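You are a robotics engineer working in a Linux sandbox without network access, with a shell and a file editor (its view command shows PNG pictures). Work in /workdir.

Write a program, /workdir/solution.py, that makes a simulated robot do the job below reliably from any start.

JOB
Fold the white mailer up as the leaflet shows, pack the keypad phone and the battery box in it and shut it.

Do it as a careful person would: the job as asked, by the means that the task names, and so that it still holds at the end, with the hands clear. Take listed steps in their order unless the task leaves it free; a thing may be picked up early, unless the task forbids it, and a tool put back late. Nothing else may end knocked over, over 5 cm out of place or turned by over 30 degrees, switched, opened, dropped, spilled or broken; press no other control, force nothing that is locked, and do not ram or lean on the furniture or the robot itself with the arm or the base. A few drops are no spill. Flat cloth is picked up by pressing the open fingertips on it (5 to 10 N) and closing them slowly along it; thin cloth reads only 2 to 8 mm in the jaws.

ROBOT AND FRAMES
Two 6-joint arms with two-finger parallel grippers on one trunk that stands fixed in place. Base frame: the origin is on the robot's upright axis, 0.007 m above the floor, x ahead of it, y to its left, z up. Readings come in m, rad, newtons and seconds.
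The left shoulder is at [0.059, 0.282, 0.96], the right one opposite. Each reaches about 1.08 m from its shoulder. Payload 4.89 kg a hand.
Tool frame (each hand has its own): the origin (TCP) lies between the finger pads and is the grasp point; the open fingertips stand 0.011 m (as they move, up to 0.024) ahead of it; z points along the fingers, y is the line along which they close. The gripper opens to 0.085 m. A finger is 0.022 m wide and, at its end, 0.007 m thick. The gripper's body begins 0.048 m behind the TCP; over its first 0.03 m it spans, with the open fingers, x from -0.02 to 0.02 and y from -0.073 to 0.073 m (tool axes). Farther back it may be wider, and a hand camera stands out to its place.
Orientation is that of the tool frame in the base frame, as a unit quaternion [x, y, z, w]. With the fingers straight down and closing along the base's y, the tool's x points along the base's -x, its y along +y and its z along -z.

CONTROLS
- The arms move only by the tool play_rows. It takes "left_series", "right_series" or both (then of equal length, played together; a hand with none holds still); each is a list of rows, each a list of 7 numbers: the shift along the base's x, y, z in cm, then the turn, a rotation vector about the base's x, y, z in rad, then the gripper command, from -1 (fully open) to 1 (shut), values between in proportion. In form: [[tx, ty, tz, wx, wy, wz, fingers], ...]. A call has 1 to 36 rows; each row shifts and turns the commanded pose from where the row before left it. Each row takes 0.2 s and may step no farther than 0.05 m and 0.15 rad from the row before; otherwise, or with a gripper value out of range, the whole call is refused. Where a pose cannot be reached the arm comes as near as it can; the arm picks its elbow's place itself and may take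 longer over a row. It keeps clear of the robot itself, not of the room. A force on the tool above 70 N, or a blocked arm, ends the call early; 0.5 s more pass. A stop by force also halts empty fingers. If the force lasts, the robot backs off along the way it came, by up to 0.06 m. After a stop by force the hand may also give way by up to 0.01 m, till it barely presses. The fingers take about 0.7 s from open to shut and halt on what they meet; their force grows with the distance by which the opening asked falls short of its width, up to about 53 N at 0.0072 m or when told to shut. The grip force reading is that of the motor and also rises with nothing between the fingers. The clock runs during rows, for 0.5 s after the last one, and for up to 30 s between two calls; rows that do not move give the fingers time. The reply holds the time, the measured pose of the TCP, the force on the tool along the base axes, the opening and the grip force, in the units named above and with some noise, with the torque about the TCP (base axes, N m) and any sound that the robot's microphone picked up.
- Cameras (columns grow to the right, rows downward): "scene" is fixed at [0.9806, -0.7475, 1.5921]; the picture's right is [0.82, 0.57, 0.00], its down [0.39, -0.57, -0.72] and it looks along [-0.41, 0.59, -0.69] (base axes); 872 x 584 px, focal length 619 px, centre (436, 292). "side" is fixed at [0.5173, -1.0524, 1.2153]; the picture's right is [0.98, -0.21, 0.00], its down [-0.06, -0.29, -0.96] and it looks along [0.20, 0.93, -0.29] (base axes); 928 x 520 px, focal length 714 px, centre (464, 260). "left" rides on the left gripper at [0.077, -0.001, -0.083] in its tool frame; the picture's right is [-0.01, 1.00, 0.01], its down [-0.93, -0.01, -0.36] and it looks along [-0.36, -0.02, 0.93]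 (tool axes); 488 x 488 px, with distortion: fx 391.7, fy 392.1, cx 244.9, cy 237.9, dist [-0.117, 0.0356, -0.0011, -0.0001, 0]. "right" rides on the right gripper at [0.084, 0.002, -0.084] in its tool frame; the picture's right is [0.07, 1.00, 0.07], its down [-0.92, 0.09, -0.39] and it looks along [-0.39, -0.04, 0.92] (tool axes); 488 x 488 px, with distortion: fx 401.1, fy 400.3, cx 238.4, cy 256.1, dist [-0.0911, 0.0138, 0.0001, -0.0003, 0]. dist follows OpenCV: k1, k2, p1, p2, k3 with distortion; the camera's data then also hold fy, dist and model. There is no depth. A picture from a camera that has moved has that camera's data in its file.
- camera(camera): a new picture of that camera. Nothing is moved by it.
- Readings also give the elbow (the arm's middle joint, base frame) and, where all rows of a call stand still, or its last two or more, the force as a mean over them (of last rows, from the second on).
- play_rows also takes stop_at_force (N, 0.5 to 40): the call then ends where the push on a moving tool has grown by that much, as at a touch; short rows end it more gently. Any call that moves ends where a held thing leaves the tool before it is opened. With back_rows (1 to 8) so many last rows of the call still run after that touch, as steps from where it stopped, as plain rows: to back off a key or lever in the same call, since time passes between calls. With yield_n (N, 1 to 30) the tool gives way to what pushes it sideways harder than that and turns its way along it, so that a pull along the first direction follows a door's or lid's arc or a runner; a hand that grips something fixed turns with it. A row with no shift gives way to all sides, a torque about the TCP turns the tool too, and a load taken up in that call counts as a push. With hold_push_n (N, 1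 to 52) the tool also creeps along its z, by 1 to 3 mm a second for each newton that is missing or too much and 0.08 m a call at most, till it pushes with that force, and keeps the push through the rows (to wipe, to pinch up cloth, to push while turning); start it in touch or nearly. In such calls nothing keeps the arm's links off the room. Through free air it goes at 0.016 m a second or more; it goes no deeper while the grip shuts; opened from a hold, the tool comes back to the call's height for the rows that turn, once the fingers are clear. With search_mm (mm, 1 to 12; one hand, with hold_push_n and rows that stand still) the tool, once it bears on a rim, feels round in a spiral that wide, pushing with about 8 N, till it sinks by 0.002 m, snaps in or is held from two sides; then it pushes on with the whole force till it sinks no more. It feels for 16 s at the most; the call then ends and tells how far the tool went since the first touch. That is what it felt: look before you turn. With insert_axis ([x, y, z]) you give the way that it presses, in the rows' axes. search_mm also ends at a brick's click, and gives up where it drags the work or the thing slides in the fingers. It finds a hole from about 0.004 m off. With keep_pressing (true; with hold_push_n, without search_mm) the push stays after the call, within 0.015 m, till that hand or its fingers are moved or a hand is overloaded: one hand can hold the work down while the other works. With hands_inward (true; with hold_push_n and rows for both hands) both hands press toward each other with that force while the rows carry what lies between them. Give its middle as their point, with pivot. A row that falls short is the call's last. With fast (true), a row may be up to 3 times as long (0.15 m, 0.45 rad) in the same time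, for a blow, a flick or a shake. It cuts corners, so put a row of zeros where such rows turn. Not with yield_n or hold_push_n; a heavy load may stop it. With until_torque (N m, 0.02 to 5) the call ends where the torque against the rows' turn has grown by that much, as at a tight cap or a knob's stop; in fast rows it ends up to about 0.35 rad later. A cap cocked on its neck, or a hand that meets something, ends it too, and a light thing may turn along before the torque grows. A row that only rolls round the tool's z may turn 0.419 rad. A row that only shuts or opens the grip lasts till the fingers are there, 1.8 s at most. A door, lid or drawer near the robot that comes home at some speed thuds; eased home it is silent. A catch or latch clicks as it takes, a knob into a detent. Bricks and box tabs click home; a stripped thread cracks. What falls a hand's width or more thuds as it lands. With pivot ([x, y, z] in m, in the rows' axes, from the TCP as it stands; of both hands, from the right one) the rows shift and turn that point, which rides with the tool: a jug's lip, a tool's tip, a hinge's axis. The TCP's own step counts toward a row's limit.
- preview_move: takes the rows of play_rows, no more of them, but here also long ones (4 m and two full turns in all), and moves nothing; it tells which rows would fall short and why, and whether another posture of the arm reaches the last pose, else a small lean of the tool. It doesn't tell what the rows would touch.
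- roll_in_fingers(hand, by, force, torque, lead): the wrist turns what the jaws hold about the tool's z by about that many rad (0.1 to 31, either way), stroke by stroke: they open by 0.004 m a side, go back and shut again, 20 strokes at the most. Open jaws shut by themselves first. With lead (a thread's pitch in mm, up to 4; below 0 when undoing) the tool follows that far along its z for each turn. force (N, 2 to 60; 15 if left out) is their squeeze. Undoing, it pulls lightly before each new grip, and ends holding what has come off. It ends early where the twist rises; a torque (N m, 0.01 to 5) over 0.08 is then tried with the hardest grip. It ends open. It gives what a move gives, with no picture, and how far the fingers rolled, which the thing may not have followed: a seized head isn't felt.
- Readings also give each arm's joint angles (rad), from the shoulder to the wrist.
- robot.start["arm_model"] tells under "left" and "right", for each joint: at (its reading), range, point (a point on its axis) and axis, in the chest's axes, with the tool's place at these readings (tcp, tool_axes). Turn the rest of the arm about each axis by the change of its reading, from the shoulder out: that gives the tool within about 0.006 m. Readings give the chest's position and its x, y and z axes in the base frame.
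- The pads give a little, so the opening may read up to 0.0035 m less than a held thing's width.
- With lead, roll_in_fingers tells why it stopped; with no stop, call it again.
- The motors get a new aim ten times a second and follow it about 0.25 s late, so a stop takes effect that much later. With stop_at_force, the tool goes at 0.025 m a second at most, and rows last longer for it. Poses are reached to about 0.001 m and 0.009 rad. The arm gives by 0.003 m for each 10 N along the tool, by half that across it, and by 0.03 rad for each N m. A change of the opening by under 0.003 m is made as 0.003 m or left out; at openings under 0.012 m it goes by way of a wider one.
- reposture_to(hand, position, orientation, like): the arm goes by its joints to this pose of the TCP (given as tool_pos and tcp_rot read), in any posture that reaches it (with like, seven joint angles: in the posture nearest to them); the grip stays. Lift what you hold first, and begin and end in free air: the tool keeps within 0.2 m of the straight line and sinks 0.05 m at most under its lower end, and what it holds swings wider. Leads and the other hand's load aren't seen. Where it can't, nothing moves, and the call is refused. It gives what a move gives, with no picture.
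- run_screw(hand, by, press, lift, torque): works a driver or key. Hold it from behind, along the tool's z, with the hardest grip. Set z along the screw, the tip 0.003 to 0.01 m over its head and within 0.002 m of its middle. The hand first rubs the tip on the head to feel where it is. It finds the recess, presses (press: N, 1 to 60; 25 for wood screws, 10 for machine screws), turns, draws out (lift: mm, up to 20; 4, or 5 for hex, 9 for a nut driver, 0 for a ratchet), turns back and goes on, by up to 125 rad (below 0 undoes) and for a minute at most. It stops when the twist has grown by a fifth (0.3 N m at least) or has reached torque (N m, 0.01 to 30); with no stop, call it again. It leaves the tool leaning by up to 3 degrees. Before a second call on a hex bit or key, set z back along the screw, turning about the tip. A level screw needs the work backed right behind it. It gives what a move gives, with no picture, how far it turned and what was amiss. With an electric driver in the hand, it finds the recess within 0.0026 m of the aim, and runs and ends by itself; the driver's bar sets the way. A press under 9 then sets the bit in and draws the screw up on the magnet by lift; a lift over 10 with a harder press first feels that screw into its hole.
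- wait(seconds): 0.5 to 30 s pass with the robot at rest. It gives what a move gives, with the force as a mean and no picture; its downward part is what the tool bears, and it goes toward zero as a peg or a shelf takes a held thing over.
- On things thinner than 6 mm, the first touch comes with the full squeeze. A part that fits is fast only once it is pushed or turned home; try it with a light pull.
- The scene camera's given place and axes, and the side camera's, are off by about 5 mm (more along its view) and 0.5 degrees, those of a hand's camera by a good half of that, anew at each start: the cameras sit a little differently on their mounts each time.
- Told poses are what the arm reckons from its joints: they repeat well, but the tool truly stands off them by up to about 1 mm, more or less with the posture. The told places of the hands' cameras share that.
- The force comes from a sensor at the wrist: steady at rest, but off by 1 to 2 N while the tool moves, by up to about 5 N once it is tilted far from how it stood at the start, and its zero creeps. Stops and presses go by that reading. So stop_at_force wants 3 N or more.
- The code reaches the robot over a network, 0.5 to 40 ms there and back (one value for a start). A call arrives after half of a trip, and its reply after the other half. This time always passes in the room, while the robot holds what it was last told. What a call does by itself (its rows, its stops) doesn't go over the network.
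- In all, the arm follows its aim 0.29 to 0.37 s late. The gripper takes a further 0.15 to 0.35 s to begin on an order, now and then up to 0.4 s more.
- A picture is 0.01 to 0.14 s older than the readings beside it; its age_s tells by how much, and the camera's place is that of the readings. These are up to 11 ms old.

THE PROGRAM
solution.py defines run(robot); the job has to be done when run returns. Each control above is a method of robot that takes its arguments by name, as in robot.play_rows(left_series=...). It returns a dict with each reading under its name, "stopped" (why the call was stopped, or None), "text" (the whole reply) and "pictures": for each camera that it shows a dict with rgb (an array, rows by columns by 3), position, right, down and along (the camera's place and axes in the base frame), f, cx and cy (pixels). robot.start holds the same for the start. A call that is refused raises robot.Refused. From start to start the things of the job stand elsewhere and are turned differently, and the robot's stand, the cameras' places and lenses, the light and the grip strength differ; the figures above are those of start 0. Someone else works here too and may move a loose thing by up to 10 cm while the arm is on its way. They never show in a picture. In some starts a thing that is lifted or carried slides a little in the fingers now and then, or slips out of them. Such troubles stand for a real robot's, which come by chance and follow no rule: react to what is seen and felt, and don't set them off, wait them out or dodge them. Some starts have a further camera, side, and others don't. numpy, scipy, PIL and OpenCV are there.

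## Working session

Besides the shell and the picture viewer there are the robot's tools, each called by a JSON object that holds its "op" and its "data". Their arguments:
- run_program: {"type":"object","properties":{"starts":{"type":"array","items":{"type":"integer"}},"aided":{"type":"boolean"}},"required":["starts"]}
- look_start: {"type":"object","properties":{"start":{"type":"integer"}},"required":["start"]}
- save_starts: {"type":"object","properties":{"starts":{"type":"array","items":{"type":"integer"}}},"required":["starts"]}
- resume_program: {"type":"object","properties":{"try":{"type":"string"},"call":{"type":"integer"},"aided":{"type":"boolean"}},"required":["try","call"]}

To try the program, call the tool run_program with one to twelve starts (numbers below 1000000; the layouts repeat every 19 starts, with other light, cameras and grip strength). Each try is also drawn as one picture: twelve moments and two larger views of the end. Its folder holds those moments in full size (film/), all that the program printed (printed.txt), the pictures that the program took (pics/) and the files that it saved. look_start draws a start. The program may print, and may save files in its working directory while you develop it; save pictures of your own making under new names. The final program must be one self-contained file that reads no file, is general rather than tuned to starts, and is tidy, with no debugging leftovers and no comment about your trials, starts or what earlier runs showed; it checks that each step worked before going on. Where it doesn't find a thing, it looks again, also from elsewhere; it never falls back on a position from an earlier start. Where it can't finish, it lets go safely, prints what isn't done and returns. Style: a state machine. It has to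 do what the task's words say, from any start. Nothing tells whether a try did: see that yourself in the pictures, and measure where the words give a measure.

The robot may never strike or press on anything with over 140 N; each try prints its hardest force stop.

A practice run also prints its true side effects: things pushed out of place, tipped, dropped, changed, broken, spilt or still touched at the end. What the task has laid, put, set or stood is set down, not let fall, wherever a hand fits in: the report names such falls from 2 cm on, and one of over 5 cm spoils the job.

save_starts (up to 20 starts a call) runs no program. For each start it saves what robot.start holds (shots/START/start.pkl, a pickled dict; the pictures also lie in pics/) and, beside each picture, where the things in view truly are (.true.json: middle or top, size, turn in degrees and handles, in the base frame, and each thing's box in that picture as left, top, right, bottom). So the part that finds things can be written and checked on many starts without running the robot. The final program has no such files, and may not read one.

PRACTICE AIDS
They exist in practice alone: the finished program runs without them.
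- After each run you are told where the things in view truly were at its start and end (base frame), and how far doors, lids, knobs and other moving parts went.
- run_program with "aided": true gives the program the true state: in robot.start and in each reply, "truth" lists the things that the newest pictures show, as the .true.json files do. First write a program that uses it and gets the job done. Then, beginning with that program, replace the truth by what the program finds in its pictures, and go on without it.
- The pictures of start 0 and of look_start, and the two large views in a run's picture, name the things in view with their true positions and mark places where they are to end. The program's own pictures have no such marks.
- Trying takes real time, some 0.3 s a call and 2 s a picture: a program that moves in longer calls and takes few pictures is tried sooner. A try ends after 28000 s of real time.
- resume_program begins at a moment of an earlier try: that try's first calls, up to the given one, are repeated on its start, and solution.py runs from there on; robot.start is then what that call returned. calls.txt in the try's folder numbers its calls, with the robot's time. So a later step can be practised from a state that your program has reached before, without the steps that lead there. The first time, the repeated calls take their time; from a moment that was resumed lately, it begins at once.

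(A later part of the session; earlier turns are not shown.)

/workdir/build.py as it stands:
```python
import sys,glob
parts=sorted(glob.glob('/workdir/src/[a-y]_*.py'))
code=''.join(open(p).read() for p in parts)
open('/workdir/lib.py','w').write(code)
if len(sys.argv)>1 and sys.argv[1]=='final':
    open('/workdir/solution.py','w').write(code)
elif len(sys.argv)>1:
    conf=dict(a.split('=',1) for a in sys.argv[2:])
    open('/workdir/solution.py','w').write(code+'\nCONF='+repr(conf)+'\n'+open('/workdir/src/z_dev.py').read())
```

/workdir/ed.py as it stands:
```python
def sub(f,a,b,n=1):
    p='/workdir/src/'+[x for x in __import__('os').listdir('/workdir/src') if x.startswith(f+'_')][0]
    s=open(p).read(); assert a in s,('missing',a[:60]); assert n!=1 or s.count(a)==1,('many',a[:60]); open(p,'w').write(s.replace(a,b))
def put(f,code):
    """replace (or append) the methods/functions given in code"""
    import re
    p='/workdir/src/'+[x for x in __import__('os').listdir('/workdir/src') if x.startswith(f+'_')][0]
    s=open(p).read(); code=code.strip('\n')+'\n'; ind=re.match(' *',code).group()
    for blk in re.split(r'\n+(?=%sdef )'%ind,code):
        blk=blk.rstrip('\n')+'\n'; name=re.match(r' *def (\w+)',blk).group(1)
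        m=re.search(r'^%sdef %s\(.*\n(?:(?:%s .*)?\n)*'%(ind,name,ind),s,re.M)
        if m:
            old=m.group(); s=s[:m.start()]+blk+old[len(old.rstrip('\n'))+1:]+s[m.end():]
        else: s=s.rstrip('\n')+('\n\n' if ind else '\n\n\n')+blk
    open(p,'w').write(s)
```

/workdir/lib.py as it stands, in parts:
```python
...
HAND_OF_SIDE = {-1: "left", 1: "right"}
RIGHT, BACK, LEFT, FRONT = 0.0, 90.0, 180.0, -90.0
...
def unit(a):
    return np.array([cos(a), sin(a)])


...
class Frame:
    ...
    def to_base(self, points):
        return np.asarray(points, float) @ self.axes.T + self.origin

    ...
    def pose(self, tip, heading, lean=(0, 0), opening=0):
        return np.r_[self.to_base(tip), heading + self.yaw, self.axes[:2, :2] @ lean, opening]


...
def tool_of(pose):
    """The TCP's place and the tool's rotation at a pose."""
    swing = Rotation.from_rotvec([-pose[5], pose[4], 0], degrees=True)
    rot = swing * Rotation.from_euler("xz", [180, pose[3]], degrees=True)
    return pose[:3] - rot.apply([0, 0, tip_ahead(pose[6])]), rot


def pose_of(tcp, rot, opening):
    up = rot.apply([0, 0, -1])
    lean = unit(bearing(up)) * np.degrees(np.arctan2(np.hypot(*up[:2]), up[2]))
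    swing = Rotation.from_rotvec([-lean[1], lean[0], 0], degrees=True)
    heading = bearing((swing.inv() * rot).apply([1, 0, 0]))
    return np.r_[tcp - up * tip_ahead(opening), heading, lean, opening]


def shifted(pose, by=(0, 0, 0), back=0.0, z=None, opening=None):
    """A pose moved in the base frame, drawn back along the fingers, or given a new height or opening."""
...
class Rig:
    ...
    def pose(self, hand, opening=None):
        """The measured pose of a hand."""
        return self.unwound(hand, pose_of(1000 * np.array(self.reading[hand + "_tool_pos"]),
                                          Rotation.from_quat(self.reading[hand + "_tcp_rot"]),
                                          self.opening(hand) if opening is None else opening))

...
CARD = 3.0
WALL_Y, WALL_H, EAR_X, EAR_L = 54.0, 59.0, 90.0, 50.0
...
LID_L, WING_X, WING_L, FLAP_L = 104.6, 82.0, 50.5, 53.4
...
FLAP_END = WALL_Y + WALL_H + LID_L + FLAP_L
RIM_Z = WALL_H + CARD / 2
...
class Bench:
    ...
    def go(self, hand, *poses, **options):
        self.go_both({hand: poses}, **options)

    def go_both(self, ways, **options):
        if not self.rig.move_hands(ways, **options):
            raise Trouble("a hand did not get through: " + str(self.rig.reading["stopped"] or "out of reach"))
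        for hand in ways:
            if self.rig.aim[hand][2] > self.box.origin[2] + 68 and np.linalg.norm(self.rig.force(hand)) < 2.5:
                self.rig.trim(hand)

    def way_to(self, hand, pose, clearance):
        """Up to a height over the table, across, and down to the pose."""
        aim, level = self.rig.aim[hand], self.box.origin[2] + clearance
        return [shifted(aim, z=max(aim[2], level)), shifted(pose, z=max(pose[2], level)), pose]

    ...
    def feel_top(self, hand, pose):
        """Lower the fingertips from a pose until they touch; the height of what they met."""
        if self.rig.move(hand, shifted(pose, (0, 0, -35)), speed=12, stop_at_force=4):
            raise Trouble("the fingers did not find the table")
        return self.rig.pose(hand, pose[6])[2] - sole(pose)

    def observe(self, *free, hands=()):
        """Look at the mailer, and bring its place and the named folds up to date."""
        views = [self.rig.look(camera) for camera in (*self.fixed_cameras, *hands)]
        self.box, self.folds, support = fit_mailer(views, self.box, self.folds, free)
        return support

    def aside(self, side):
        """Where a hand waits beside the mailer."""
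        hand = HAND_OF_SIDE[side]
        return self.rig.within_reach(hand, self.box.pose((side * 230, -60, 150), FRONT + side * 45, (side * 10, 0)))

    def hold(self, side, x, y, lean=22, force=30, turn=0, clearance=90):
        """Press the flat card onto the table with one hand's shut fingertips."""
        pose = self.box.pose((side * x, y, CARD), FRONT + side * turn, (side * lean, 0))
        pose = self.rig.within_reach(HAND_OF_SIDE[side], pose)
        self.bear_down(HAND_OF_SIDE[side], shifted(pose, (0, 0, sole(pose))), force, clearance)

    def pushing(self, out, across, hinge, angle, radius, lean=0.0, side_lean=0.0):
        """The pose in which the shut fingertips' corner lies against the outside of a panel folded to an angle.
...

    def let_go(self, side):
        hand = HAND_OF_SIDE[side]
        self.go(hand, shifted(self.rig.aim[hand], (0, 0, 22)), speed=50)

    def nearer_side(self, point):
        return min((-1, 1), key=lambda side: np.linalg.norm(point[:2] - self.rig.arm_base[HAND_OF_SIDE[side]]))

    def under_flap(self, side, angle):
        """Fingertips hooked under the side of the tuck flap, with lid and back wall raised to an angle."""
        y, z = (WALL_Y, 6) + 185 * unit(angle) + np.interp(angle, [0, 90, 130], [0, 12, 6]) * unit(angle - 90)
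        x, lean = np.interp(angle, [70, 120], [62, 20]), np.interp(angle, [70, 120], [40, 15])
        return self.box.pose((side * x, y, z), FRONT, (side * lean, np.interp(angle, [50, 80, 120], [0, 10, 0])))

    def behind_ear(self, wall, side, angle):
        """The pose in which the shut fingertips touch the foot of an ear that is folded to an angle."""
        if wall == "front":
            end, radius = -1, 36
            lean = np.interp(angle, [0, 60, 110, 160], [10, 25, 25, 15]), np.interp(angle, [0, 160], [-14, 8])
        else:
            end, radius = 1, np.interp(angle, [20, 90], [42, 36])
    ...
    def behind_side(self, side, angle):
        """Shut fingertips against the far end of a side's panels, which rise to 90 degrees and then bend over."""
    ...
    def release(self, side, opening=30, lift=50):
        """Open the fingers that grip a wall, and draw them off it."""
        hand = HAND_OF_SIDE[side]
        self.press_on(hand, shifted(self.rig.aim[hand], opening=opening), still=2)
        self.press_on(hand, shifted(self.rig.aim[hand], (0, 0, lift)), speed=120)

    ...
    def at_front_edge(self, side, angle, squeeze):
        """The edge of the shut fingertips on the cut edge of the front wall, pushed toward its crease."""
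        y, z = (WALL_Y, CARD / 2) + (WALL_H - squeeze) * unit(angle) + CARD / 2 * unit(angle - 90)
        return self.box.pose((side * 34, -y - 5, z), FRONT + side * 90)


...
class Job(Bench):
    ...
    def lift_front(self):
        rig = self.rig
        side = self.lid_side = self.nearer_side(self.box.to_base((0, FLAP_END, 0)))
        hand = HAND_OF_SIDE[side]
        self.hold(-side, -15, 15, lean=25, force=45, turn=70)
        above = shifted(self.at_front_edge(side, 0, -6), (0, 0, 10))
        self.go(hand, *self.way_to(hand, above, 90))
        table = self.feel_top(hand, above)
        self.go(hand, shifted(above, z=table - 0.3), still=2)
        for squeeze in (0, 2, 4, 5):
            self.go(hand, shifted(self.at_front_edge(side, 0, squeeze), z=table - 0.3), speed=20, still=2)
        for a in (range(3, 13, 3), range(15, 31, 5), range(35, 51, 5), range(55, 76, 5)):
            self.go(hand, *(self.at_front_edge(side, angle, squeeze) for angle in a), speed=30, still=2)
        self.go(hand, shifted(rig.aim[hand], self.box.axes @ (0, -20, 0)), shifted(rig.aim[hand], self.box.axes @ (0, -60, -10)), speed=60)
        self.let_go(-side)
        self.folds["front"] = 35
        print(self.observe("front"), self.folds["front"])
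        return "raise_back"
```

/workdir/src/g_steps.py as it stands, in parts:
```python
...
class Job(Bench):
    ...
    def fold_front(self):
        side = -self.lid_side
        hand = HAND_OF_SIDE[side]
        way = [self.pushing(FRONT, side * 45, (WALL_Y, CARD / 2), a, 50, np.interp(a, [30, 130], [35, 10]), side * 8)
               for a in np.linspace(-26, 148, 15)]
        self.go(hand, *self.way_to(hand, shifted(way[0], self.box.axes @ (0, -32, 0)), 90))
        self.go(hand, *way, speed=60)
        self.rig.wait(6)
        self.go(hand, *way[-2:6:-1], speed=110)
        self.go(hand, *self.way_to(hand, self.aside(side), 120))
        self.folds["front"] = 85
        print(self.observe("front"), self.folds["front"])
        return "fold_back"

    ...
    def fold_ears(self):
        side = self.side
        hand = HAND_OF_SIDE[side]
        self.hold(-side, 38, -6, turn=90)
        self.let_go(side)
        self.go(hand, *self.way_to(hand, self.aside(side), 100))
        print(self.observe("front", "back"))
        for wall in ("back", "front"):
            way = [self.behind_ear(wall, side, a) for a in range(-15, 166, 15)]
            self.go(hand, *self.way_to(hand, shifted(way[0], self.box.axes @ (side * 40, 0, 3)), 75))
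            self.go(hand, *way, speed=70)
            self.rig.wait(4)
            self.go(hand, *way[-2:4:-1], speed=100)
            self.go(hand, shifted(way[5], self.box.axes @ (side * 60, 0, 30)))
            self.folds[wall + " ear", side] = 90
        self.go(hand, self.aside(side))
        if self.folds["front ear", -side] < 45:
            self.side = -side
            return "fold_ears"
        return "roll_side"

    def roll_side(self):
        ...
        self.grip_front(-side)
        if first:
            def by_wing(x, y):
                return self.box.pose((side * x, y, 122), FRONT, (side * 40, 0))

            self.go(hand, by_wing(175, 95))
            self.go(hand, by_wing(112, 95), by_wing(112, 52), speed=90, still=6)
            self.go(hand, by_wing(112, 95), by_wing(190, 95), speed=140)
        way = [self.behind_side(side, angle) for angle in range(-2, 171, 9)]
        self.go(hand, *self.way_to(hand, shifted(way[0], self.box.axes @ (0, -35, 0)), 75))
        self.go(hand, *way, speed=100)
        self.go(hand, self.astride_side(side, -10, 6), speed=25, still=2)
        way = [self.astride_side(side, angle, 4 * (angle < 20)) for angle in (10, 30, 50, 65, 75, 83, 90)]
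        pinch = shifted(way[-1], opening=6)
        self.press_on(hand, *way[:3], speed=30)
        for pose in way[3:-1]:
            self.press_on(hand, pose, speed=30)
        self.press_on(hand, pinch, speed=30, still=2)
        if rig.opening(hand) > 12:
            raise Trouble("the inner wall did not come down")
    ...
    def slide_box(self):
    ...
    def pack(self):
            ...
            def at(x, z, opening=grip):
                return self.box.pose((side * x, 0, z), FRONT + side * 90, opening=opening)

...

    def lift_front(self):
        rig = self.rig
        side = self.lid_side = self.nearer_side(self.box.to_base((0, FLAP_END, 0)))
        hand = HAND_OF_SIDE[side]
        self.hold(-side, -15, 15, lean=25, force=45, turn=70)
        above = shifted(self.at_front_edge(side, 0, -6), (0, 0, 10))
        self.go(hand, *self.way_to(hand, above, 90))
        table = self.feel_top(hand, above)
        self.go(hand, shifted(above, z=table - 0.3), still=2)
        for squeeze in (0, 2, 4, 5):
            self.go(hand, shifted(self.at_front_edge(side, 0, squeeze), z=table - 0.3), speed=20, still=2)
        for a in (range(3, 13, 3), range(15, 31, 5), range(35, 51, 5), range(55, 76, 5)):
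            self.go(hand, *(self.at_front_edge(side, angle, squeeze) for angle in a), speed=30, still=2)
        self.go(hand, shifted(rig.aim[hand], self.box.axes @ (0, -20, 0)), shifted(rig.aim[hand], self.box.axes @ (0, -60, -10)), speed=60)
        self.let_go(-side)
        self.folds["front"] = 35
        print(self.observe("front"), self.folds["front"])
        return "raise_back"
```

{"op": "run_program", "data": {"starts": [6,9], "aided": true}}

```text
start 6: the program ran to its end; ended at 79 s after 47 calls; force stops 0; side effects: none; picture: runs/041_start6/film.png
truly, at the start (base frame, m): white mailer middle [0.551, 0.033, 0.735], turned -110.0 degrees; keypad phone middle [0.63, 0.306, 0.741], turned 33.0 degrees; white mailer inside top [0.555, 0.032, 0.736], turned -110.0 degrees; battery box middle [0.631, -0.318, 0.743], turned -145.0 degrees; white mailer right back ear middle [0.59, -0.101, 0.735], turned to 0.0 degrees (shut 90.0, open 0.0); white mailer right lid wing middle [0.673, -0.12, 0.735], turned to 0.0 degrees (shut 90.0, open 0.0); white mailer right inner wall middle [0.488, -0.144, 0.735], turned to 0.0 degrees (shut 90.0, open 0.0); white mailer right wall top middle [0.499, -0.113, 0.735], turned to 0.0 degrees (shut 90.0, open 0.0); white mailer right outer wall middle [0.51, -0.082, 0.735], turned to -0.0 degrees (shut 90.0, open 0.0); white mailer left inner wall middle [0.614, 0.211, 0.735], turned to 0.0 degrees (shut 90.0, open 0.0); white mailer lid middle [0.707, -0.022, 0.735], turned to -0.0 degrees (shut 90.0, open 0.0); white mailer back wall middle [0.63, 0.005, 0.735], turned to -0.0 degrees (shut 90.0, open 0.0); white mailer left wall top middle [0.603, 0.18, 0.735], turned to 0.0 degrees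 (shut 90.0, open 0.0); white mailer tuck flap middle [0.781, -0.048, 0.735], turned to -0.0 degrees (shut 90.0, open 0.0); white mailer right front ear middle [0.436, -0.046, 0.735], turned to -0.0 degrees (shut 90.0, open 0.0); white mailer left outer wall middle [0.592, 0.149, 0.735], turned to -0.0 degrees (shut 90.0, open 0.0)
truly, at the end (base frame, m): white mailer middle [0.556, 0.032, 0.735], turned -109.0 degrees; keypad phone middle [0.63, 0.306, 0.741], turned 33.0 degrees; white mailer inside top [0.56, 0.031, 0.736], turned -109.0 degrees; battery box middle [0.631, -0.318, 0.743], turned -145.0 degrees; white mailer back wall middle [0.635, 0.005, 0.735], turned to -0.0 degrees (shut 90.0, open 0.0); white mailer front wall middle [0.477, 0.059, 0.735], turned to 0.9 degrees (shut 90.0, open 0.0); white mailer right front ear middle [0.441, -0.049, 0.735], turned to 0.0 degrees (shut 90.0, open 0.0); white mailer right outer wall middle [0.516, -0.084, 0.735], turned to 0.0 degrees (shut 90.0, open 0.0); white mailer left outer wall middle [0.596, 0.148, 0.735], turned to 0.0 degrees (shut 90.0, open 0.0); white mailer right back ear middle [0.597, -0.102, 0.735], turned to 0.0 degrees (shut 90.0, open 0.0); white mailer left back ear middle [0.671, 0.113, 0.735], turned to 0.0 degrees (shut 90.0, open 0.0); white mailer left front ear middle [0.516, 0.166, 0.735], turned to 0.0 degrees (shut 90.0, open 0.0); white mailer right wall top middle [0.505, -0.115, 0.735], turned to -0.0 degrees (shut 90.0, open 0.0); white mailer lid middle [0.713, -0.022, 0.735], turned to 0.0 degrees (shut 90.0, open 0.0); white mailer left wall top middle [0.607, 0.179, 0.735], turned to -0.0 degrees (shut 90.0, open 0.0); white mailer right inner wall middle [0.495,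 -0.146, 0.735], turned to -0.0 degrees (shut 90.0, open 0.0)
truly, parts that move: white mailer right back ear turns from 90 (shut) to 0 (open) degrees: 0 at the start, 0 to 0 on the way, 0 at the end; white mailer right lid wing turns from 90 (shut) to 0 (open) degrees: 0 at the start, 0 to 0 on the way, 0 at the end; white mailer right inner wall turns from 90 (shut) to 0 (open) degrees: 0 at the start, 0 to 0 on the way, -0 at the end; white mailer right wall top turns from 90 (shut) to 0 (open) degrees: 0 at the start, 0 to 0 on the way, -0 at the end; white mailer right outer wall turns from 90 (shut) to 0 (open) degrees: -0 at the start, -0 to -0 on the way, 0 at the end; white mailer left inner wall turns from 90 (shut) to 0 (open) degrees: 0 at the start, 0 to 0 on the way, -0 at the end; white mailer lid turns from 90 (shut) to 0 (open) degrees: -0 at the start, -0 to -0 on the way, 0 at the end; white mailer back wall turns from 90 (shut) to 0 (open) degrees: -0 at the start, -0 to -0 on the way, -0 at the end

start 9: the program ran to its end; ended at 51 s after 30 calls; force stops 0; side effects: the hand isn't clear of mailer; picture: runs/041_start9/film.png
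truly, at the start (base frame, m): white mailer middle [0.593, 0.061, 0.743], turned -72.0 degrees; keypad phone middle [0.413, 0.19, 0.749], turned -54.0 degrees; white mailer inside top [0.597, 0.062, 0.744], turned -72.0 degrees; battery box middle [0.822, -0.224, 0.749], turned 171.0 degrees; white mailer right inner wall middle [0.651, -0.118, 0.743], turned to 0.0 degrees (shut 90.0, open 0.0); white mailer right wall top middle [0.641, -0.088, 0.743], turned to 0.0 degrees (shut 90.0, open 0.0); white mailer right outer wall middle [0.631, -0.056, 0.743], turned to -0.0 degrees (shut 90.0, open 0.0); white mailer right front ear middle [0.55, -0.073, 0.743], turned to -0.0 degrees (shut 90.0, open 0.0); white mailer left inner wall middle [0.536, 0.24, 0.743], turned to 0.0 degrees (shut 90.0, open 0.0); white mailer right back ear middle [0.706, -0.022, 0.743], turned to 0.0 degrees (shut 90.0, open 0.0); white mailer left wall top middle [0.546, 0.209, 0.743], turned to 0.0 degrees (shut 90.0, open 0.0); white mailer left outer wall middle [0.556, 0.178, 0.743], turned to -0.0 degrees (shut 90.0, open 0.0); white mailer left front ear middle [0.48, 0.144, 0.743], turned to -0.0 degrees (shut 90.0, open 0.0); white mailer left back ear middle [0.637, 0.194, 0.743], turned to 0.0 degrees (shut 90.0, open 0.0); white mailer right lid wing middle [0.783, 0.013, 0.743], turned to 0.0 degrees (shut 90.0, open 0.0); white mailer front wall middle [0.514, 0.035, 0.743], turned to 0.0 degrees (shut 90.0, open 0.0)
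truly, at the end (base frame, m): white mailer middle [0.593, 0.061, 0.743], turned -72.0 degrees; keypad phone middle [0.413, 0.19, 0.749], turned -54.0 degrees; white mailer inside top [0.597, 0.062, 0.744], turned -72.0 degrees; battery box middle [0.822, -0.224, 0.749], turned 171.0 degrees; white mailer back wall middle [0.673, 0.086, 0.743], turned to -0.0 degrees (shut 90.0, open 0.0); white mailer left outer wall middle [0.556, 0.178, 0.743], turned to 0.0 degrees (shut 90.0, open 0.0); white mailer left back ear middle [0.637, 0.194, 0.743], turned to 0.0 degrees (shut 90.0, open 0.0); white mailer front wall middle [0.514, 0.035, 0.743], turned to -0.0 degrees (shut 90.0, open 0.0); white mailer left wall top middle [0.546, 0.209, 0.743], turned to -0.0 degrees (shut 90.0, open 0.0); white mailer left front ear middle [0.48, 0.144, 0.743], turned to -0.0 degrees (shut 90.0, open 0.0); white mailer left inner wall middle [0.536, 0.24, 0.743], turned to -0.0 degrees (shut 90.0, open 0.0); white mailer lid middle [0.751, 0.111, 0.743], turned to -0.0 degrees (shut 90.0, open 0.0); white mailer right outer wall middle [0.631, -0.056, 0.743], turned to -0.0 degrees (shut 90.0, open 0.0); white mailer left lid wing middle [0.72, 0.21, 0.743], turned to 0.0 degrees (shut 90.0, open 0.0); white mailer right back ear middle [0.706, -0.022, 0.743], turned to -0.0 degrees (shut 90.0, open 0.0); white mailer right front ear middle [0.55, -0.073, 0.743], turned to -0.0 degrees (shut 90.0, open 0.0)
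truly, parts that move: white mailer right inner wall turns from 90 (shut) to 0 (open) degrees: 0 at the start, 0 to 0 on the way, 0 at the end; white mailer right wall top turns from 90 (shut) to 0 (open) degrees: 0 at the start, 0 to 0 on the way, 0 at the end; white mailer right outer wall turns from 90 (shut) to 0 (open) degrees: -0 at the start, -0 to -0 on the way, -0 at the end; white mailer right front ear turns from 90 (shut) to 0 (open) degrees: -0 at the start, -0 to -0 on the way, -0 at the end; white mailer left inner wall turns from 90 (shut) to 0 (open) degrees: 0 at the start, 0 to 0 on the way, -0 at the end; white mailer right back ear turns from 90 (shut) to 0 (open) degrees: 0 at the start, 0 to 0 on the way, -0 at the end; white mailer left wall top turns from 90 (shut) to 0 (open) degrees: 0 at the start, 0 to 0 on the way, -0 at the end; white mailer left outer wall turns from 90 (shut) to 0 (open) degrees: -0 at the start, -0 to -0 on the way, 0 at the end
```

```bash
cd /workdir && ./lg 2
```

```text
/workdir/runs/041_start6 s009_measure s029_lift_front s047_raise_back
begin 16:29:57
== survey
#3 t3 survey L(-15,-100,363) e(1,0,0) F(0,0,0) R(495,-35,320) e(0,0,1) F(1,1,-1) box(2,3,-5 -0/0)
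#5 t6 survey L(-296,-316,320) e(0,0,0) F(1,0,0) R(114,-51,362) e(0,-1,-1) F(0,0,0)
#7 t8 survey R(495,-35,320) e(-1,0,0) F(0,0,0)
0.9854111405835544 0.40761147253709384 {'phone': array([627.7, 305. , 734.5]), 'battery box': array([ 628.7, -322.4,  734.5])}
== measure
#10 t11 measure R(492,-35,325) e(0,0,0) F(0,0,0) box(-2,2,0 -0/0)
#11 t15 measure L(-9,28,179) e(1,0,1) F(1,0,0)
#13 t19 measure L(9,28,179) e(0,1,1) F(1,0,-1)
#15 t22 measure L(-14,-99,243) e(0,1,1) F(0,0,0)
#17 t24 measure L(-297,-317,325) e(1,1,0) F(0,0,0)
#18 t28 measure R(-4,21,178) e(1,0,0) F(0,0,-1)
#20 t32 measure R(9,36,178) e(1,1,0) F(0,-1,0)
#22 t35 measure R(99,-56,243) e(0,0,0) F(0,0,-1)
#24 t38 measure R(492,-35,325) e(0,0,0) F(0,1,0)
#27 t41 measure L(-40,15,15) e(0,0,0) F(1,1,0)
#28 t43 feel_top L(-40,16,3) e(0,1,0) F(1,0,1) touch
#29 t44 measure L(-40,16,15) e(0,1,0) F(0,1,0) box(-2,2,1 -0/0)
0.924373040752351 [551.1  33.4 734.2] 250.28638282477698 [[-206.8  217.     0. ]
 [ 185.2  137.2    0. ]]
== lift_front
#30 t51 bear_down L(15,15,41) e(0,0,-1) F(-1,0,0) box(0,0,1 -0/0)
#31 t53 bear_down L(15,16,6) e(0,1,21) F(0,-14,52)
#32 t54 bear_down L(15,16,6) e(-1,5,21) F(1,-4,50)
#33 t59 lift_front lF(1,-3,50) R(34,-124,11) e(0,0,1) F(-1,0,0)
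#34 t60 feel_top lF(0,-2,6) R(33,-124,-1) e(-1,0,0) F(0,0,1) box(-1,0,1 -0/0) touch
#35 t62 lift_front lF(-1,-2,5) R(34,-123,-1) e(0,1,0) F(-1,-1,2)
#36 t63 lift_front lF(-1,-2,5) R(34,-118,-1) e(0,0,0) F(1,-3,2) box(-1,1,1 -0/0)
#37 t64 lift_front R(34,-117,-1) e(0,-1,0) F(0,-4,3) box(0,2,1 1/0)
#38 t66 lift_front R(34,-115,-1) e(0,-1,0) F(1,-4,3) box(-1,3,1 1/0)
#39 t67 lift_front R(34,-113,-1) e(0,0,0) F(1,-3,3) box(0,5,1 1/0)
#40 t70 lift_front R(34,-112,11) e(0,0,0) F(0,1,0) F=1
#41 t72 lift_front R(34,-107,27) e(0,0,0) F(0,0,-1)
#42 t74 lift_front R(34,-95,41) e(0,0,-1) F(0,0,0)
#43 t76 lift_front R(34,-74,54) e(0,0,0) F(0,0,-1)
#44 t78 lift_front R(34,-135,43) e(0,0,0) F(0,0,0)
#45 t79 let_go L(14,17,28) e(0,0,-1) F(0,0,-1)
0.6525198938992043 27.757905226679572
real 99 16:31:36
/workdir/runs/041_start9 s009_measure s029_lift_front
begin 16:29:56
== survey
#3 t3 survey L(-94,-70,363) e(0,-1,0) F(-1,0,0) R(376,-379,327) e(-1,0,-1) F(0,0,1) box(-8,-2,11 0/0)
#5 t6 survey L(-424,-124,328) e(0,0,0) F(0,0,0) R(32,-97,363) e(0,1,0) F(0,1,0)
#7 t9 survey R(376,-379,328) e(-1,0,0) F(-1,0,0)
0.9822646657571623 0.47852190025957114 {'phone': array([415.2, 188.6, 739.8]), 'battery box': array([ 823.7, -227.5,  739.8])}
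== measure
#10 t12 measure R(383,-379,320) e(0,0,0) F(-1,0,0) box(-2,-1,3 0/0)
#11 t15 measure L(-10,34,178) e(0,0,0) F(0,0,0)
#13 t20 measure L(6,21,179) e(0,-1,1) F(0,1,0)
#15 t23 measure L(-81,-74,243) e(0,-1,0) F(0,0,1)
#17 t25 measure L(-417,-125,320) e(0,-2,0) F(1,1,0)
#18 t28 measure R(-8,25,179) e(1,0,1) F(0,0,0)
#20 t33 measure R(12,30,179) e(2,0,1) F(-1,0,0)
#22 t36 measure R(30,-98,243) e(1,0,1) F(-1,0,0)
#24 t39 measure R(383,-379,320) e(0,0,0) F(0,0,0)
#27 t42 measure L(-41,14,16) e(-1,-1,1) F(0,1,0)
#28 t44 feel_top L(-40,14,4) e(0,-1,0) F(0,0,1) touch
#29 t45 measure L(-40,14,14) e(0,-1,0) F(0,1,0) box(-2,-1,2 0/0)
0.9254477301124532 [594.1  61.4 740.9] 287.82224455401115 [[-203.2  232.1    0. ]
 [ 155.4   55.     0. ]]
== lift_front
#30 t51 bear_down R(4,-6,101) e(0,0,0) F(1,-3,1) box(0,-1,2 0/0) right hand out of reach, approached as far as the arm can: row 14 (row 14: the arm would meet the other arm; short by 0.03 m and 0.087 rad)
go_both:727 < go:723 < bear_down:942 < hold:773 < lift_front:1264 < advance:974 < run:1354 Trouble('a hand did not get through: out of reach')
real 56 16:30:52
```

```bash
cd /workdir && cat > /tmp/e.py <<'E'
from ed import *
sub('g','''        self.hold(-side, -15, 15, lean=25, force=45, turn=70)
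        above =''','''        self.go_both({HAND_OF_SIDE[s]: self.way_to(HAND_OF_SIDE[s], self.aside(s), 100) for s in (-1, 1)})
        above =''')
sub('g','''        self.go(hand, shifted(above, z=table - 0.3), still=2)
''','''        self.hold(-side, 0, 15, lean=25, force=45, turn=70)
        self.go(hand, shifted(above, z=table - 0.3), still=2)
''')
sub('f','side * 34, -y - 5','side * 26, -y - 5')
E
PYTHONPATH=. python3 /tmp/e.py && python3 build.py dev load=041_start6:29 until=raise_back
```

```text
(no output)
```

{"op": "resume_program", "data": {"try": "041_start6", "call": 29, "aided": true}}

```text
start 6: the program ran to its end; ended at 75 s after 19 calls; force stops 0; side effects: mailer is still touched; picture: runs/042_start6/film.png
truly, at the start (base frame, m): white mailer middle [0.551, 0.033, 0.735], turned -110.0 degrees; keypad phone middle [0.63, 0.306, 0.741], turned 33.0 degrees; white mailer inside top [0.555, 0.032, 0.736], turned -110.0 degrees; battery box middle [0.631, -0.318, 0.743], turned -145.0 degrees; white mailer right back ear middle [0.59, -0.101, 0.735], turned to 0.0 degrees (shut 90.0, open 0.0); white mailer right lid wing middle [0.673, -0.12, 0.735], turned to 0.0 degrees (shut 90.0, open 0.0); white mailer right inner wall middle [0.488, -0.144, 0.735], turned to 0.0 degrees (shut 90.0, open 0.0); white mailer right wall top middle [0.499, -0.113, 0.735], turned to 0.0 degrees (shut 90.0, open 0.0); white mailer right outer wall middle [0.51, -0.082, 0.735], turned to -0.0 degrees (shut 90.0, open 0.0); white mailer left inner wall middle [0.614, 0.211, 0.735], turned to 0.0 degrees (shut 90.0, open 0.0); white mailer lid middle [0.707, -0.022, 0.735], turned to -0.0 degrees (shut 90.0, open 0.0); white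 mailer back wall middle [0.63, 0.005, 0.735], turned to -0.0 degrees (shut 90.0, open 0.0); white mailer left wall top middle [0.603, 0.18, 0.735], turned to 0.0 degrees (shut 90.0, open 0.0); white mailer tuck flap middle [0.781, -0.048, 0.735], turned to -0.0 degrees (shut 90.0, open 0.0); white mailer right front ear middle [0.436, -0.046, 0.735], turned to -0.0 degrees (shut 90.0, open 0.0); white mailer left outer wall middle [0.592, 0.149, 0.735], turned to -0.0 degrees (shut 90.0, open 0.0)
truly, at the end (base frame, m): white mailer middle [0.548, 0.034, 0.735], turned -109.0 degrees; keypad phone middle [0.63, 0.306, 0.741], turned 33.0 degrees; white mailer inside top [0.552, 0.033, 0.736], turned -109.0 degrees; battery box middle [0.631, -0.318, 0.743], turned -145.0 degrees; white mailer back wall middle [0.627, 0.006, 0.735], turned to -0.0 degrees (shut 90.0, open 0.0); white mailer front wall middle [0.475, 0.06, 0.752], turned to 35.3 degrees (shut 90.0, open 0.0); white mailer right front ear middle [0.438, -0.047, 0.751], turned to 0.0 degrees (shut 90.0, open 0.0); white mailer left outer wall middle [0.589, 0.15, 0.735], turned to 0.0 degrees (shut 90.0, open 0.0); white mailer left back ear middle [0.663, 0.114, 0.735], turned to 0.0 degrees (shut 90.0, open 0.0); white mailer right outer wall middle [0.507, -0.082, 0.735], turned to 0.0 degrees (shut 90.0, open 0.0); white mailer left front ear middle [0.513, 0.167, 0.751], turned to 0.0 degrees (shut 90.0, open 0.0); white mailer right back ear middle [0.588, -0.1, 0.735], turned to 0.0 degrees (shut 90.0, open 0.0); white mailer left wall top middle [0.6, 0.181, 0.735], turned to -0.0 degrees (shut 90.0, open 0.0); white mailer lid middle [0.704, -0.021, 0.735], turned to 0.0 degrees (shut 90.0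, open 0.0); white mailer right wall top middle [0.496, -0.113, 0.735], turned to -0.0 degrees (shut 90.0, open 0.0); white mailer left lid wing middle [0.739, 0.077, 0.735], turned to 0.0 degrees (shut 90.0, open 0.0)
truly, parts that move: white mailer right back ear turns from 90 (shut) to 0 (open) degrees: 0 at the start, 0 to 0 on the way, 0 at the end; white mailer right lid wing turns from 90 (shut) to 0 (open) degrees: 0 at the start, 0 to 0 on the way, 0 at the end; white mailer right inner wall turns from 90 (shut) to 0 (open) degrees: 0 at the start, 0 to 0 on the way, 0 at the end; white mailer right wall top turns from 90 (shut) to 0 (open) degrees: 0 at the start, 0 to 0 on the way, -0 at the end; white mailer right outer wall turns from 90 (shut) to 0 (open) degrees: -0 at the start, -0 to -0 on the way, 0 at the end; white mailer left inner wall turns from 90 (shut) to 0 (open) degrees: 0 at the start, 0 to 0 on the way, -0 at the end; white mailer lid turns from 90 (shut) to 0 (open) degrees: -0 at the start, -0 to -0 on the way, 0 at the end; white mailer back wall turns from 90 (shut) to 0 (open) degrees: -0 at the start, -0 to -0 on the way, -0 at the end
```

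```bash
cd /workdir && ./lg 1
```

```text
/workdir/runs/042_start6 s048_raise_back
begin 16:32:56
== lift_front
#30 t47 lift_front L(-230,-59,150) e(0,1,0) F(0,0,1) R(229,-60,150) e(-1,0,0) F(0,0,0) box(0,0,1 -0/0)
#31 t49 lift_front R(26,-124,11) e(0,0,1) F(0,0,-1)
#32 t51 feel_top R(26,-124,-1) e(0,0,0) F(0,0,0) touch
#33 t54 bear_down L(0,15,42) e(0,0,0) F(-1,0,0)
#34 t56 bear_down L(0,15,6) e(0,0,21) F(0,-14,52)
#35 t57 bear_down L(0,15,7) e(0,4,21) F(0,-3,50)
#36 t59 lift_front lF(0,-3,50) R(26,-124,-1) e(0,0,0) F(0,0,0)
#37 t61 lift_front lF(0,-3,50) R(26,-119,-1) e(0,-1,0) F(-1,-3,1)
#38 t62 lift_front lF(0,-3,50) R(26,-118,-1) e(0,-2,0) F(0,-6,2)
#39 t63 lift_front lF(0,-2,50) R(26,-118,-1) e(0,-4,0) F(1,-11,3)
#40 t65 lift_front lF(0,-2,50) R(26,-117,-1) e(0,-4,0) F(2,-14,3)
#41 t66 lift_front lF(1,-2,50) R(26,-116,10) e(0,-4,-1) F(0,-12,-2) F=10
#42 t68 lift_front lF(0,-2,50) R(26,-110,27) e(0,-4,-1) F(1,-11,1) F=28
#43 t70 lift_front lF(0,-2,50) R(26,-98,43) e(0,-3,1) F(2,-9,4) F=48
#44 t72 lift_front lF(0,-2,50) R(26,-75,56) e(0,-1,2) F(2,-6,8) F=74
#45 t74 lift_front lF(0,-2,50) R(25,-134,43) e(-1,1,-1) F(0,0,0) F=35
#46 t75 let_go L(0,11,8) e(0,0,0) F(-1,0,0) box(0,-3,1 1/0)
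0.7851458885941645 34.47778882437864
real 46 16:33:41
```

```bash
cd /workdir; cat > /tmp/e.py <<'E'
from ed import *
put('f','''
    def let_go(self, side):
        """Unload a pressing hand along the way in which it is loaded, and lift it."""
        hand = HAND_OF_SIDE[side]
        unloaded = self.rig.pose(hand, self.rig.aim[hand][6])
        unloaded[3:] = self.rig.aim[hand][3:]
        self.go(hand, unloaded, shifted(unloaded, (0, 0, 12)), speed=50)

    def pitched(self, pose, y, z, angle):
        """A pose turned toward the front about a line that runs along the mailer's x."""
        tcp, rot = tool_of(pose)
        pivot = self.box.to_base((0, y, z))
        turn = Rotation.from_rotvec(angle * self.box.axes[:, 0], degrees=True)
        return pose_of(pivot + turn.apply(tcp - pivot), turn * rot, pose[6])

    def swung(self, pose, lid, flap=0.0):
        """A pose given for the upright lid and flap, as it goes along when they fold by these angles."""
        return self.pitched(self.pitched(pose, WALL_Y, RIM_Z + LID_L, flap), WALL_Y, RIM_Z, lid)
''')
put('g','''
    def lift_front(self):
        rig = self.rig
        side = self.lid_side = self.nearer_side(self.box.to_base((0, FLAP_END, 0)))
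        hand = HAND_OF_SIDE[side]
        self.go_both({HAND_OF_SIDE[s]: self.way_to(HAND_OF_SIDE[s], self.aside(s), 100) for s in (-1, 1)})
        above = shifted(self.at_front_edge(side, 0, -6), (0, 0, 10))
        self.go(hand, *self.way_to(hand, above, 90))
        table = self.feel_top(hand, above) - 0.3
        self.hold(-side, 0, 15, lean=25, force=42, turn=70)
        self.go(hand, shifted(above, z=table), shifted(self.at_front_edge(side, 0, 5), z=table), speed=20, still=2)
        self.go(hand, *(self.at_front_edge(side, angle, 4.5) for angle in range(4, 69, 4)), speed=30, still=2)
        self.go(hand, shifted(rig.aim[hand], self.box.axes @ (0, -50, 0)), speed=70)
        self.let_go(-side)
        self.folds["front"] = 32
        print(self.observe("front"), self.folds["front"])
        return "raise_back"

    def raise_back(self):
        side = self.lid_side
        hand = HAND_OF_SIDE[side]
        self.hold(-side, 30, 92, lean=15, turn=70)
        way = [self.pushing(FRONT, side * 30, (-WALL_Y, CARD / 2) + 2 * WALL_Y * unit(angle),
                            angle + np.interp(angle, [0, 6, 66], [21, self.folds["front"], self.folds["front"] + 10]),
                            48, 35, side * 8) for angle in range(0, 67, 6)]
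        self.go(hand, *self.way_to(hand, shifted(way[0], self.box.axes @ (0, -32, 0)), 50))
        self.go(hand, *way, speed=100, still=10)
        self.go(hand, *way[-2:3:-1], shifted(way[4], self.box.axes @ (0, -30, 0)), speed=100)
        self.let_go(-side)
        self.go(HAND_OF_SIDE[-side], *self.way_to(HAND_OF_SIDE[-side], self.aside(-side), 130))
        self.hold(side, 40, 18, clearance=140)
        self.folds.update(back=33)
        print(self.observe("front", "back", "lid"), self.folds["front"], self.folds["back"], self.folds["lid"])
        return "fold_front"
''')
sub('g','np.linspace(-26, 148, 15)','np.linspace(21, 148, 11)')
sub('g','self.go(hand, *way[-2:6:-1], speed=110)','self.go(hand, *way[-2:2:-1], speed=110)')
sub('g','''        way = [self.behind_side(side, angle) for angle in range(-2, 171, 9)]
        self.go(hand, *self.way_to(hand, shifted(way[0], self.box.axes @ (0, -35, 0)), 75))
        self.go(hand, *way, speed=100)
''','''        way = [self.behind_side(side, angle) for angle in np.linspace(13, 169, 18)]
        grip = rig.aim[helper]
        self.go_both({hand: self.way_to(hand, shifted(way[0], self.box.axes @ (0, -35, 0)), 75),
                      helper: [self.pitched(grip, WALL_Y, 0, -angle) for angle in range(3, 16, 3)]})
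        self.go(hand, way[0], speed=60)
        self.go(helper, grip, speed=40)
        self.go(hand, *way, speed=100)
''')
sub('g','''        self.go(hand, self.aside(side))
        return "slide_box"
''','''        self.go(hand, self.aside(side))
        self.release(-side)
        self.go(helper, self.aside(-side))
        print(self.observe("front", "back", "lid"), self.folds["lid"])
        return "pack"
''')
import re
s=open('src/g_steps.py').read(); s=re.sub(r'    def slide_box.*?return "pack"\n\n','',s,flags=re.S); open('src/g_steps.py','w').write(s)
sub('g','(side * x, 0, z), FRONT + side * 90, opening','(side * x, -2.5, z), FRONT + side * 90, opening')
E
PYTHONPATH=. python3 /tmp/e.py && python3 build.py dev load=041_start6:29
```

```text
(no output)
```

{"op": "resume_program", "data": {"try": "041_start6", "call": 29, "aided": true}}

```text
start 6: the program ran to its end; ended at 236 s after 84 calls; force stops 1, the hardest at 86 N; side effects: mailer front is still touched; picture: runs/043_start6/film.png
truly, at the start (base frame, m): white mailer middle [0.551, 0.033, 0.735], turned -110.0 degrees; keypad phone middle [0.63, 0.306, 0.741], turned 33.0 degrees; white mailer inside top [0.555, 0.032, 0.736], turned -110.0 degrees; battery box middle [0.631, -0.318, 0.743], turned -145.0 degrees; white mailer right back ear middle [0.59, -0.101, 0.735], turned to 0.0 degrees (shut 90.0, open 0.0); white mailer right lid wing middle [0.673, -0.12, 0.735], turned to 0.0 degrees (shut 90.0, open 0.0); white mailer right inner wall middle [0.488, -0.144, 0.735], turned to 0.0 degrees (shut 90.0, open 0.0); white mailer right wall top middle [0.499, -0.113, 0.735], turned to 0.0 degrees (shut 90.0, open 0.0); white mailer right outer wall middle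 [0.51, -0.082, 0.735], turned to -0.0 degrees (shut 90.0, open 0.0); white mailer left inner wall middle [0.614, 0.211, 0.735], turned to 0.0 degrees (shut 90.0, open 0.0); white mailer lid middle [0.707, -0.022, 0.735], turned to -0.0 degrees (shut 90.0, open 0.0); white mailer back wall middle [0.63, 0.005, 0.735], turned to -0.0 degrees (shut 90.0, open 0.0); white mailer left wall top middle [0.603, 0.18, 0.735], turned to 0.0 degrees (shut 90.0, open 0.0); white mailer tuck flap middle [0.781, -0.048, 0.735], turned to -0.0 degrees (shut 90.0, open 0.0); white mailer right front ear middle [0.436, -0.046, 0.735], turned to -0.0 degrees (shut 90.0, open 0.0); white mailer left outer wall middle [0.592, 0.149, 0.735], turned to -0.0 degrees (shut 90.0, open 0.0)
truly, at the end (base frame, m): white mailer middle [0.543, 0.03, 0.737], turned -104.0 degrees; keypad phone middle [0.63, 0.306, 0.741], turned 33.0 degrees; white mailer inside top [0.547, 0.029, 0.738], turned -104.0 degrees; battery box middle [0.631, -0.318, 0.743], turned -145.0 degrees; white mailer left front ear middle [0.534, 0.123, 0.767], turned to 94.1 degrees (shut 90.0, open 0.0); white mailer front wall middle [0.49, 0.043, 0.767], turned to 86.2 degrees (shut 90.0, open 0.0); white mailer left outer wall middle [0.572, 0.15, 0.737], turned to 0.2 degrees (shut 90.0, open 0.0); white mailer left wall top middle [0.58, 0.181, 0.737], turned to -0.4 degrees (shut 90.0, open 0.0); white mailer left back ear middle [0.648, 0.122, 0.746], turned to -0.2 degrees (shut 90.0, open 0.0); white mailer back wall middle [0.622, 0.011, 0.747], turned to 24.9 degrees (shut 90.0, open 0.0); white mailer left inner wall middle [0.588, 0.213, 0.737], turned to 0.4 degrees (shut 90.0, open 0.0); white mailer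 right front ear middle [0.492, -0.048, 0.767], turned to 94.2 degrees (shut 90.0, open 0.0); white mailer right inner wall middle [0.499, -0.153, 0.737], turned to -0.0 degrees (shut 90.0, open 0.0); white mailer right wall top middle [0.506, -0.121, 0.737], turned to -0.0 degrees (shut 90.0, open 0.0); white mailer right outer wall middle [0.514, -0.09, 0.737], turned to 0.2 degrees (shut 90.0, open 0.0); white mailer left lid wing middle [0.72, 0.094, 0.779], turned to 0.2 degrees (shut 90.0, open 0.0)
truly, parts that move: white mailer right back ear turns from 90 (shut) to 0 (open) degrees: 0 at the start, 0 to 0.9 on the way, 0.9 at the end; white mailer right lid wing turns from 90 (shut) to 0 (open) degrees: 0 at the start, 0 to 0 on the way, 0 at the end; white mailer right inner wall turns from 90 (shut) to 0 (open) degrees: 0 at the start, 0 to 0 on the way, -0 at the end; white mailer right wall top turns from 90 (shut) to 0 (open) degrees: 0 at the start, 0 to 0 on the way, -0 at the end; white mailer right outer wall turns from 90 (shut) to 0 (open) degrees: -0 at the start, -0 to 2 on the way, 0.2 at the end; white mailer left inner wall turns from 90 (shut) to 0 (open) degrees: 0 at the start, 0 to 0.5 on the way, 0.4 at the end; white mailer lid turns from 90 (shut) to 0 (open) degrees: -0 at the start, -0.4 to 0.4 on the way, -0.4 at the end; white mailer back wall turns from 90 (shut) to 0 (open) degrees: -0 at the start, -0 to 64.3 on the way, 24.9 at the end
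```

```bash
cd /workdir && ./lg 1 | grep -v "bear_down\|let_go\|grip_gently" | cut -c1-170
```

```text
/workdir/runs/043_start6 s041_raise_back s054_fold_front s061_fold_back s074_fold_ears s092_fold_ears s110_roll_side
begin 16:34:38
== lift_front
#30 t47 lift_front L(-230,-59,150) e(0,1,0) F(0,0,1) R(230,-60,150) e(0,0,0) F(0,0,0) box(0,0,1 -0/0)
#31 t49 lift_front R(25,-124,10) e(-1,0,0) F(0,-1,-1)
#32 t51 feel_top R(26,-124,-1) e(0,0,0) F(0,0,0) touch
#36 t59 lift_front lF(2,-3,47) R(26,-118,0) e(0,-5,1) F(2,-11,2)
#37 t63 lift_front lF(2,-3,48) R(25,-83,53) e(-1,-2,1) F(1,-7,5) F=64
#38 t66 lift_front lF(2,-4,48) R(26,-130,51) e(0,0,0) F(0,0,0) F=30
0.7957559681697612 29.1176860415283
== raise_back
#45 t76 raise_back lF(0,-2,30) R(30,-137,7) e(0,0,0) F(0,0,-2)
#46 t82 raise_back lF(0,-1,30) R(29,14,140) e(-1,0,0) F(0,-1,-1) box(0,31,50 1/65) F=44 B=64 lo=2 ro=2
#47 t84 raise_back lF(0,-1,30) R(30,-109,75) e(0,1,-1) F(0,0,-2) box(0,7,28 1/30) F=30 B=30
#49 t88 raise_back L(-231,-60,149) e(-1,0,-1) F(0,0,0) ro=1
0.5583554376657824 28.78228946780348 27.57195485282742 10.565736855279129
== fold_front
#55 t99 fold_front L(-45,-140,7) e(0,-1,-1) F(0,0,0) rF(2,-1,27) box(0,-1,1 1/0)
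#56 t102 fold_front L(-46,-25,31) e(-1,-3,3) F(0,-10,7) rF(1,1,26) box(0,1,1 -0/0) F=143 lfe=-15 rfe=-15 lo=0 ro=0
#57 t108 wait lF(0,-7,4) rF(2,2,26) F=145 lfe=-23 rfe=-23
#58 t111 fold_front L(-45,-89,35) e(0,0,0) F(0,0,0) rF(2,1,26) F=84 lfe=-9 rfe=-9
#59 t113 fold_front L(-230,-61,150) e(0,-1,0) F(0,0,0) rF(2,1,27)
0.48933333333333334 84.42373337914523
== fold_back
#66 t124 fold_back lF(1,-3,34) R(230,-60,150) e(0,0,0) F(-1,0,0)
#67 t127 fold_back lF(1,-2,33) R(63,230,68) e(1,1,1) F(3,1,0) box(-1,0,6 0/3) lbe=1 lo=3
#68 t132 fold_back lF(1,-2,33) R(20,-60,152) e(0,1,0) F(0,0,0) box(0,0,1 0/0) B=24 lbe=-1 lo=-0
#69 t135 fold_back lF(1,-2,34) R(-10,23,29) e(0,1,0) F(0,1,0)
#70 t141 wait lF(1,-2,33)
#71 t145 fold_back lF(1,-2,33) R(62,154,163) e(0,0,1) F(1,-1,0)
#72 t149 fold_back lF(1,-2,33) R(229,-59,150) e(-1,1,0) F(1,0,0)
0.4 [np.float64(84.41097808857366), np.float64(84.49007854775085), np.float64(8.684282471042458)]
== fold_ears
#79 t159 fold_ears L(-230,-60,150) e(0,0,0) F(0,0,0) rF(3,-2,33)
0.38
#82 t162 fold_ears L(-167,77,13) e(0,-1,0) F(-1,0,0) rF(3,-2,33)
#83 t166 fold_ears L(-59,31,9) e(0,0,0) F(-1,-1,0) rF(8,-4,34) box(3,0,1 -1/0) lbe=-0
#84 t170 wait rF(8,-4,34)
#85 t172 fold_ears L(-120,26,10) e(0,-1,0) F(-2,0,0) rF(9,-4,34)
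#86 t174 fold_ears L(-180,27,39) e(0,0,-1) F(-1,0,-1) rF(8,-4,34)
#87 t176 fold_ears L(-161,-77,11) e(0,0,-1) F(0,-1,0) rF(8,-4,34)
#88 t180 fold_ears L(-59,-31,8) e(0,0,0) F(-1,1,0) rF(8,-4,34) F=80 lfe=162
#89 t185 wait rF(7,-4,34)
#90 t187 fold_ears L(-119,-30,8) e(0,-1,-1) F(0,0,0) rF(8,-4,34) lfe=94
#91 t188 fold_ears L(-179,-30,38) e(0,-1,-1) F(-1,0,0) rF(7,-3,34)
#92 t190 fold_ears L(-230,-60,149) e(0,0,-1) F(0,0,0) rF(7,-4,34)
== fold_ears
#97 t200 fold_ears lF(-1,-5,40) R(229,-60,149) e(-1,0,-1) F(0,0,0)
0.39731543624161075
#100 t203 fold_ears lF(0,-5,40) R(166,79,12) e(-1,1,0) F(1,0,1) box(0,0,1 0/0)
#101 t207 fold_ears lF(-7,-7,40) R(58,32,9) e(-1,1,0) F(0,0,-1) box(-3,1,1 1/0) B=25 rbe=1
#102 t212 wait lF(-7,-6,40)
#103 t214 fold_ears lF(-7,-6,39) R(120,27,10) e(0,0,0) F(1,0,0)
#104 t215 fold_ears lF(-7,-6,39) R(180,27,39) e(0,0,-1) F(1,0,0)
#105 t217 fold_ears lF(-6,-4,39) R(161,-76,11) e(0,0,-1) F(-1,1,-1)
#106 t221 fold_ears lF(-6,-4,39) R(59,-31,8) e(0,1,-1) F(1,2,0) rfe=163
#107 t225 wait lF(-6,-4,39) F=80
#108 t227 fold_ears lF(-6,-4,39) R(119,-29,8) e(0,0,-1) F(1,0,0) rfe=94
#109 t228 fold_ears lF(-7,-4,39) R(179,-30,38) e(0,0,-1) F(1,0,0)
#110 t230 fold_ears lF(-6,-4,39) R(230,-60,150) e(0,0,0) F(0,1,0)
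== roll_side
#112 t234 grip_front L(-46,-61,74) e(-1,-1,-1) F(0,1,0) w32 box(2,-11,4 7/3) F=79
#113 t236 grip_front L(-47,-54,52) e(0,0,0) F(-1,1,-1) box(3,-7,3 7/2) F=86 stops so far: 1, the hardest at 86 N stopped in row 5 (left hand): the force on the tool passe
go_both:727 < go:723 < grip_front:845 < roll_side:1131 < advance:979 < run:1356 Trouble('a hand did not get through: stopped in row 5 (left hand): the force on the tool p
real 266 16:39:04
```

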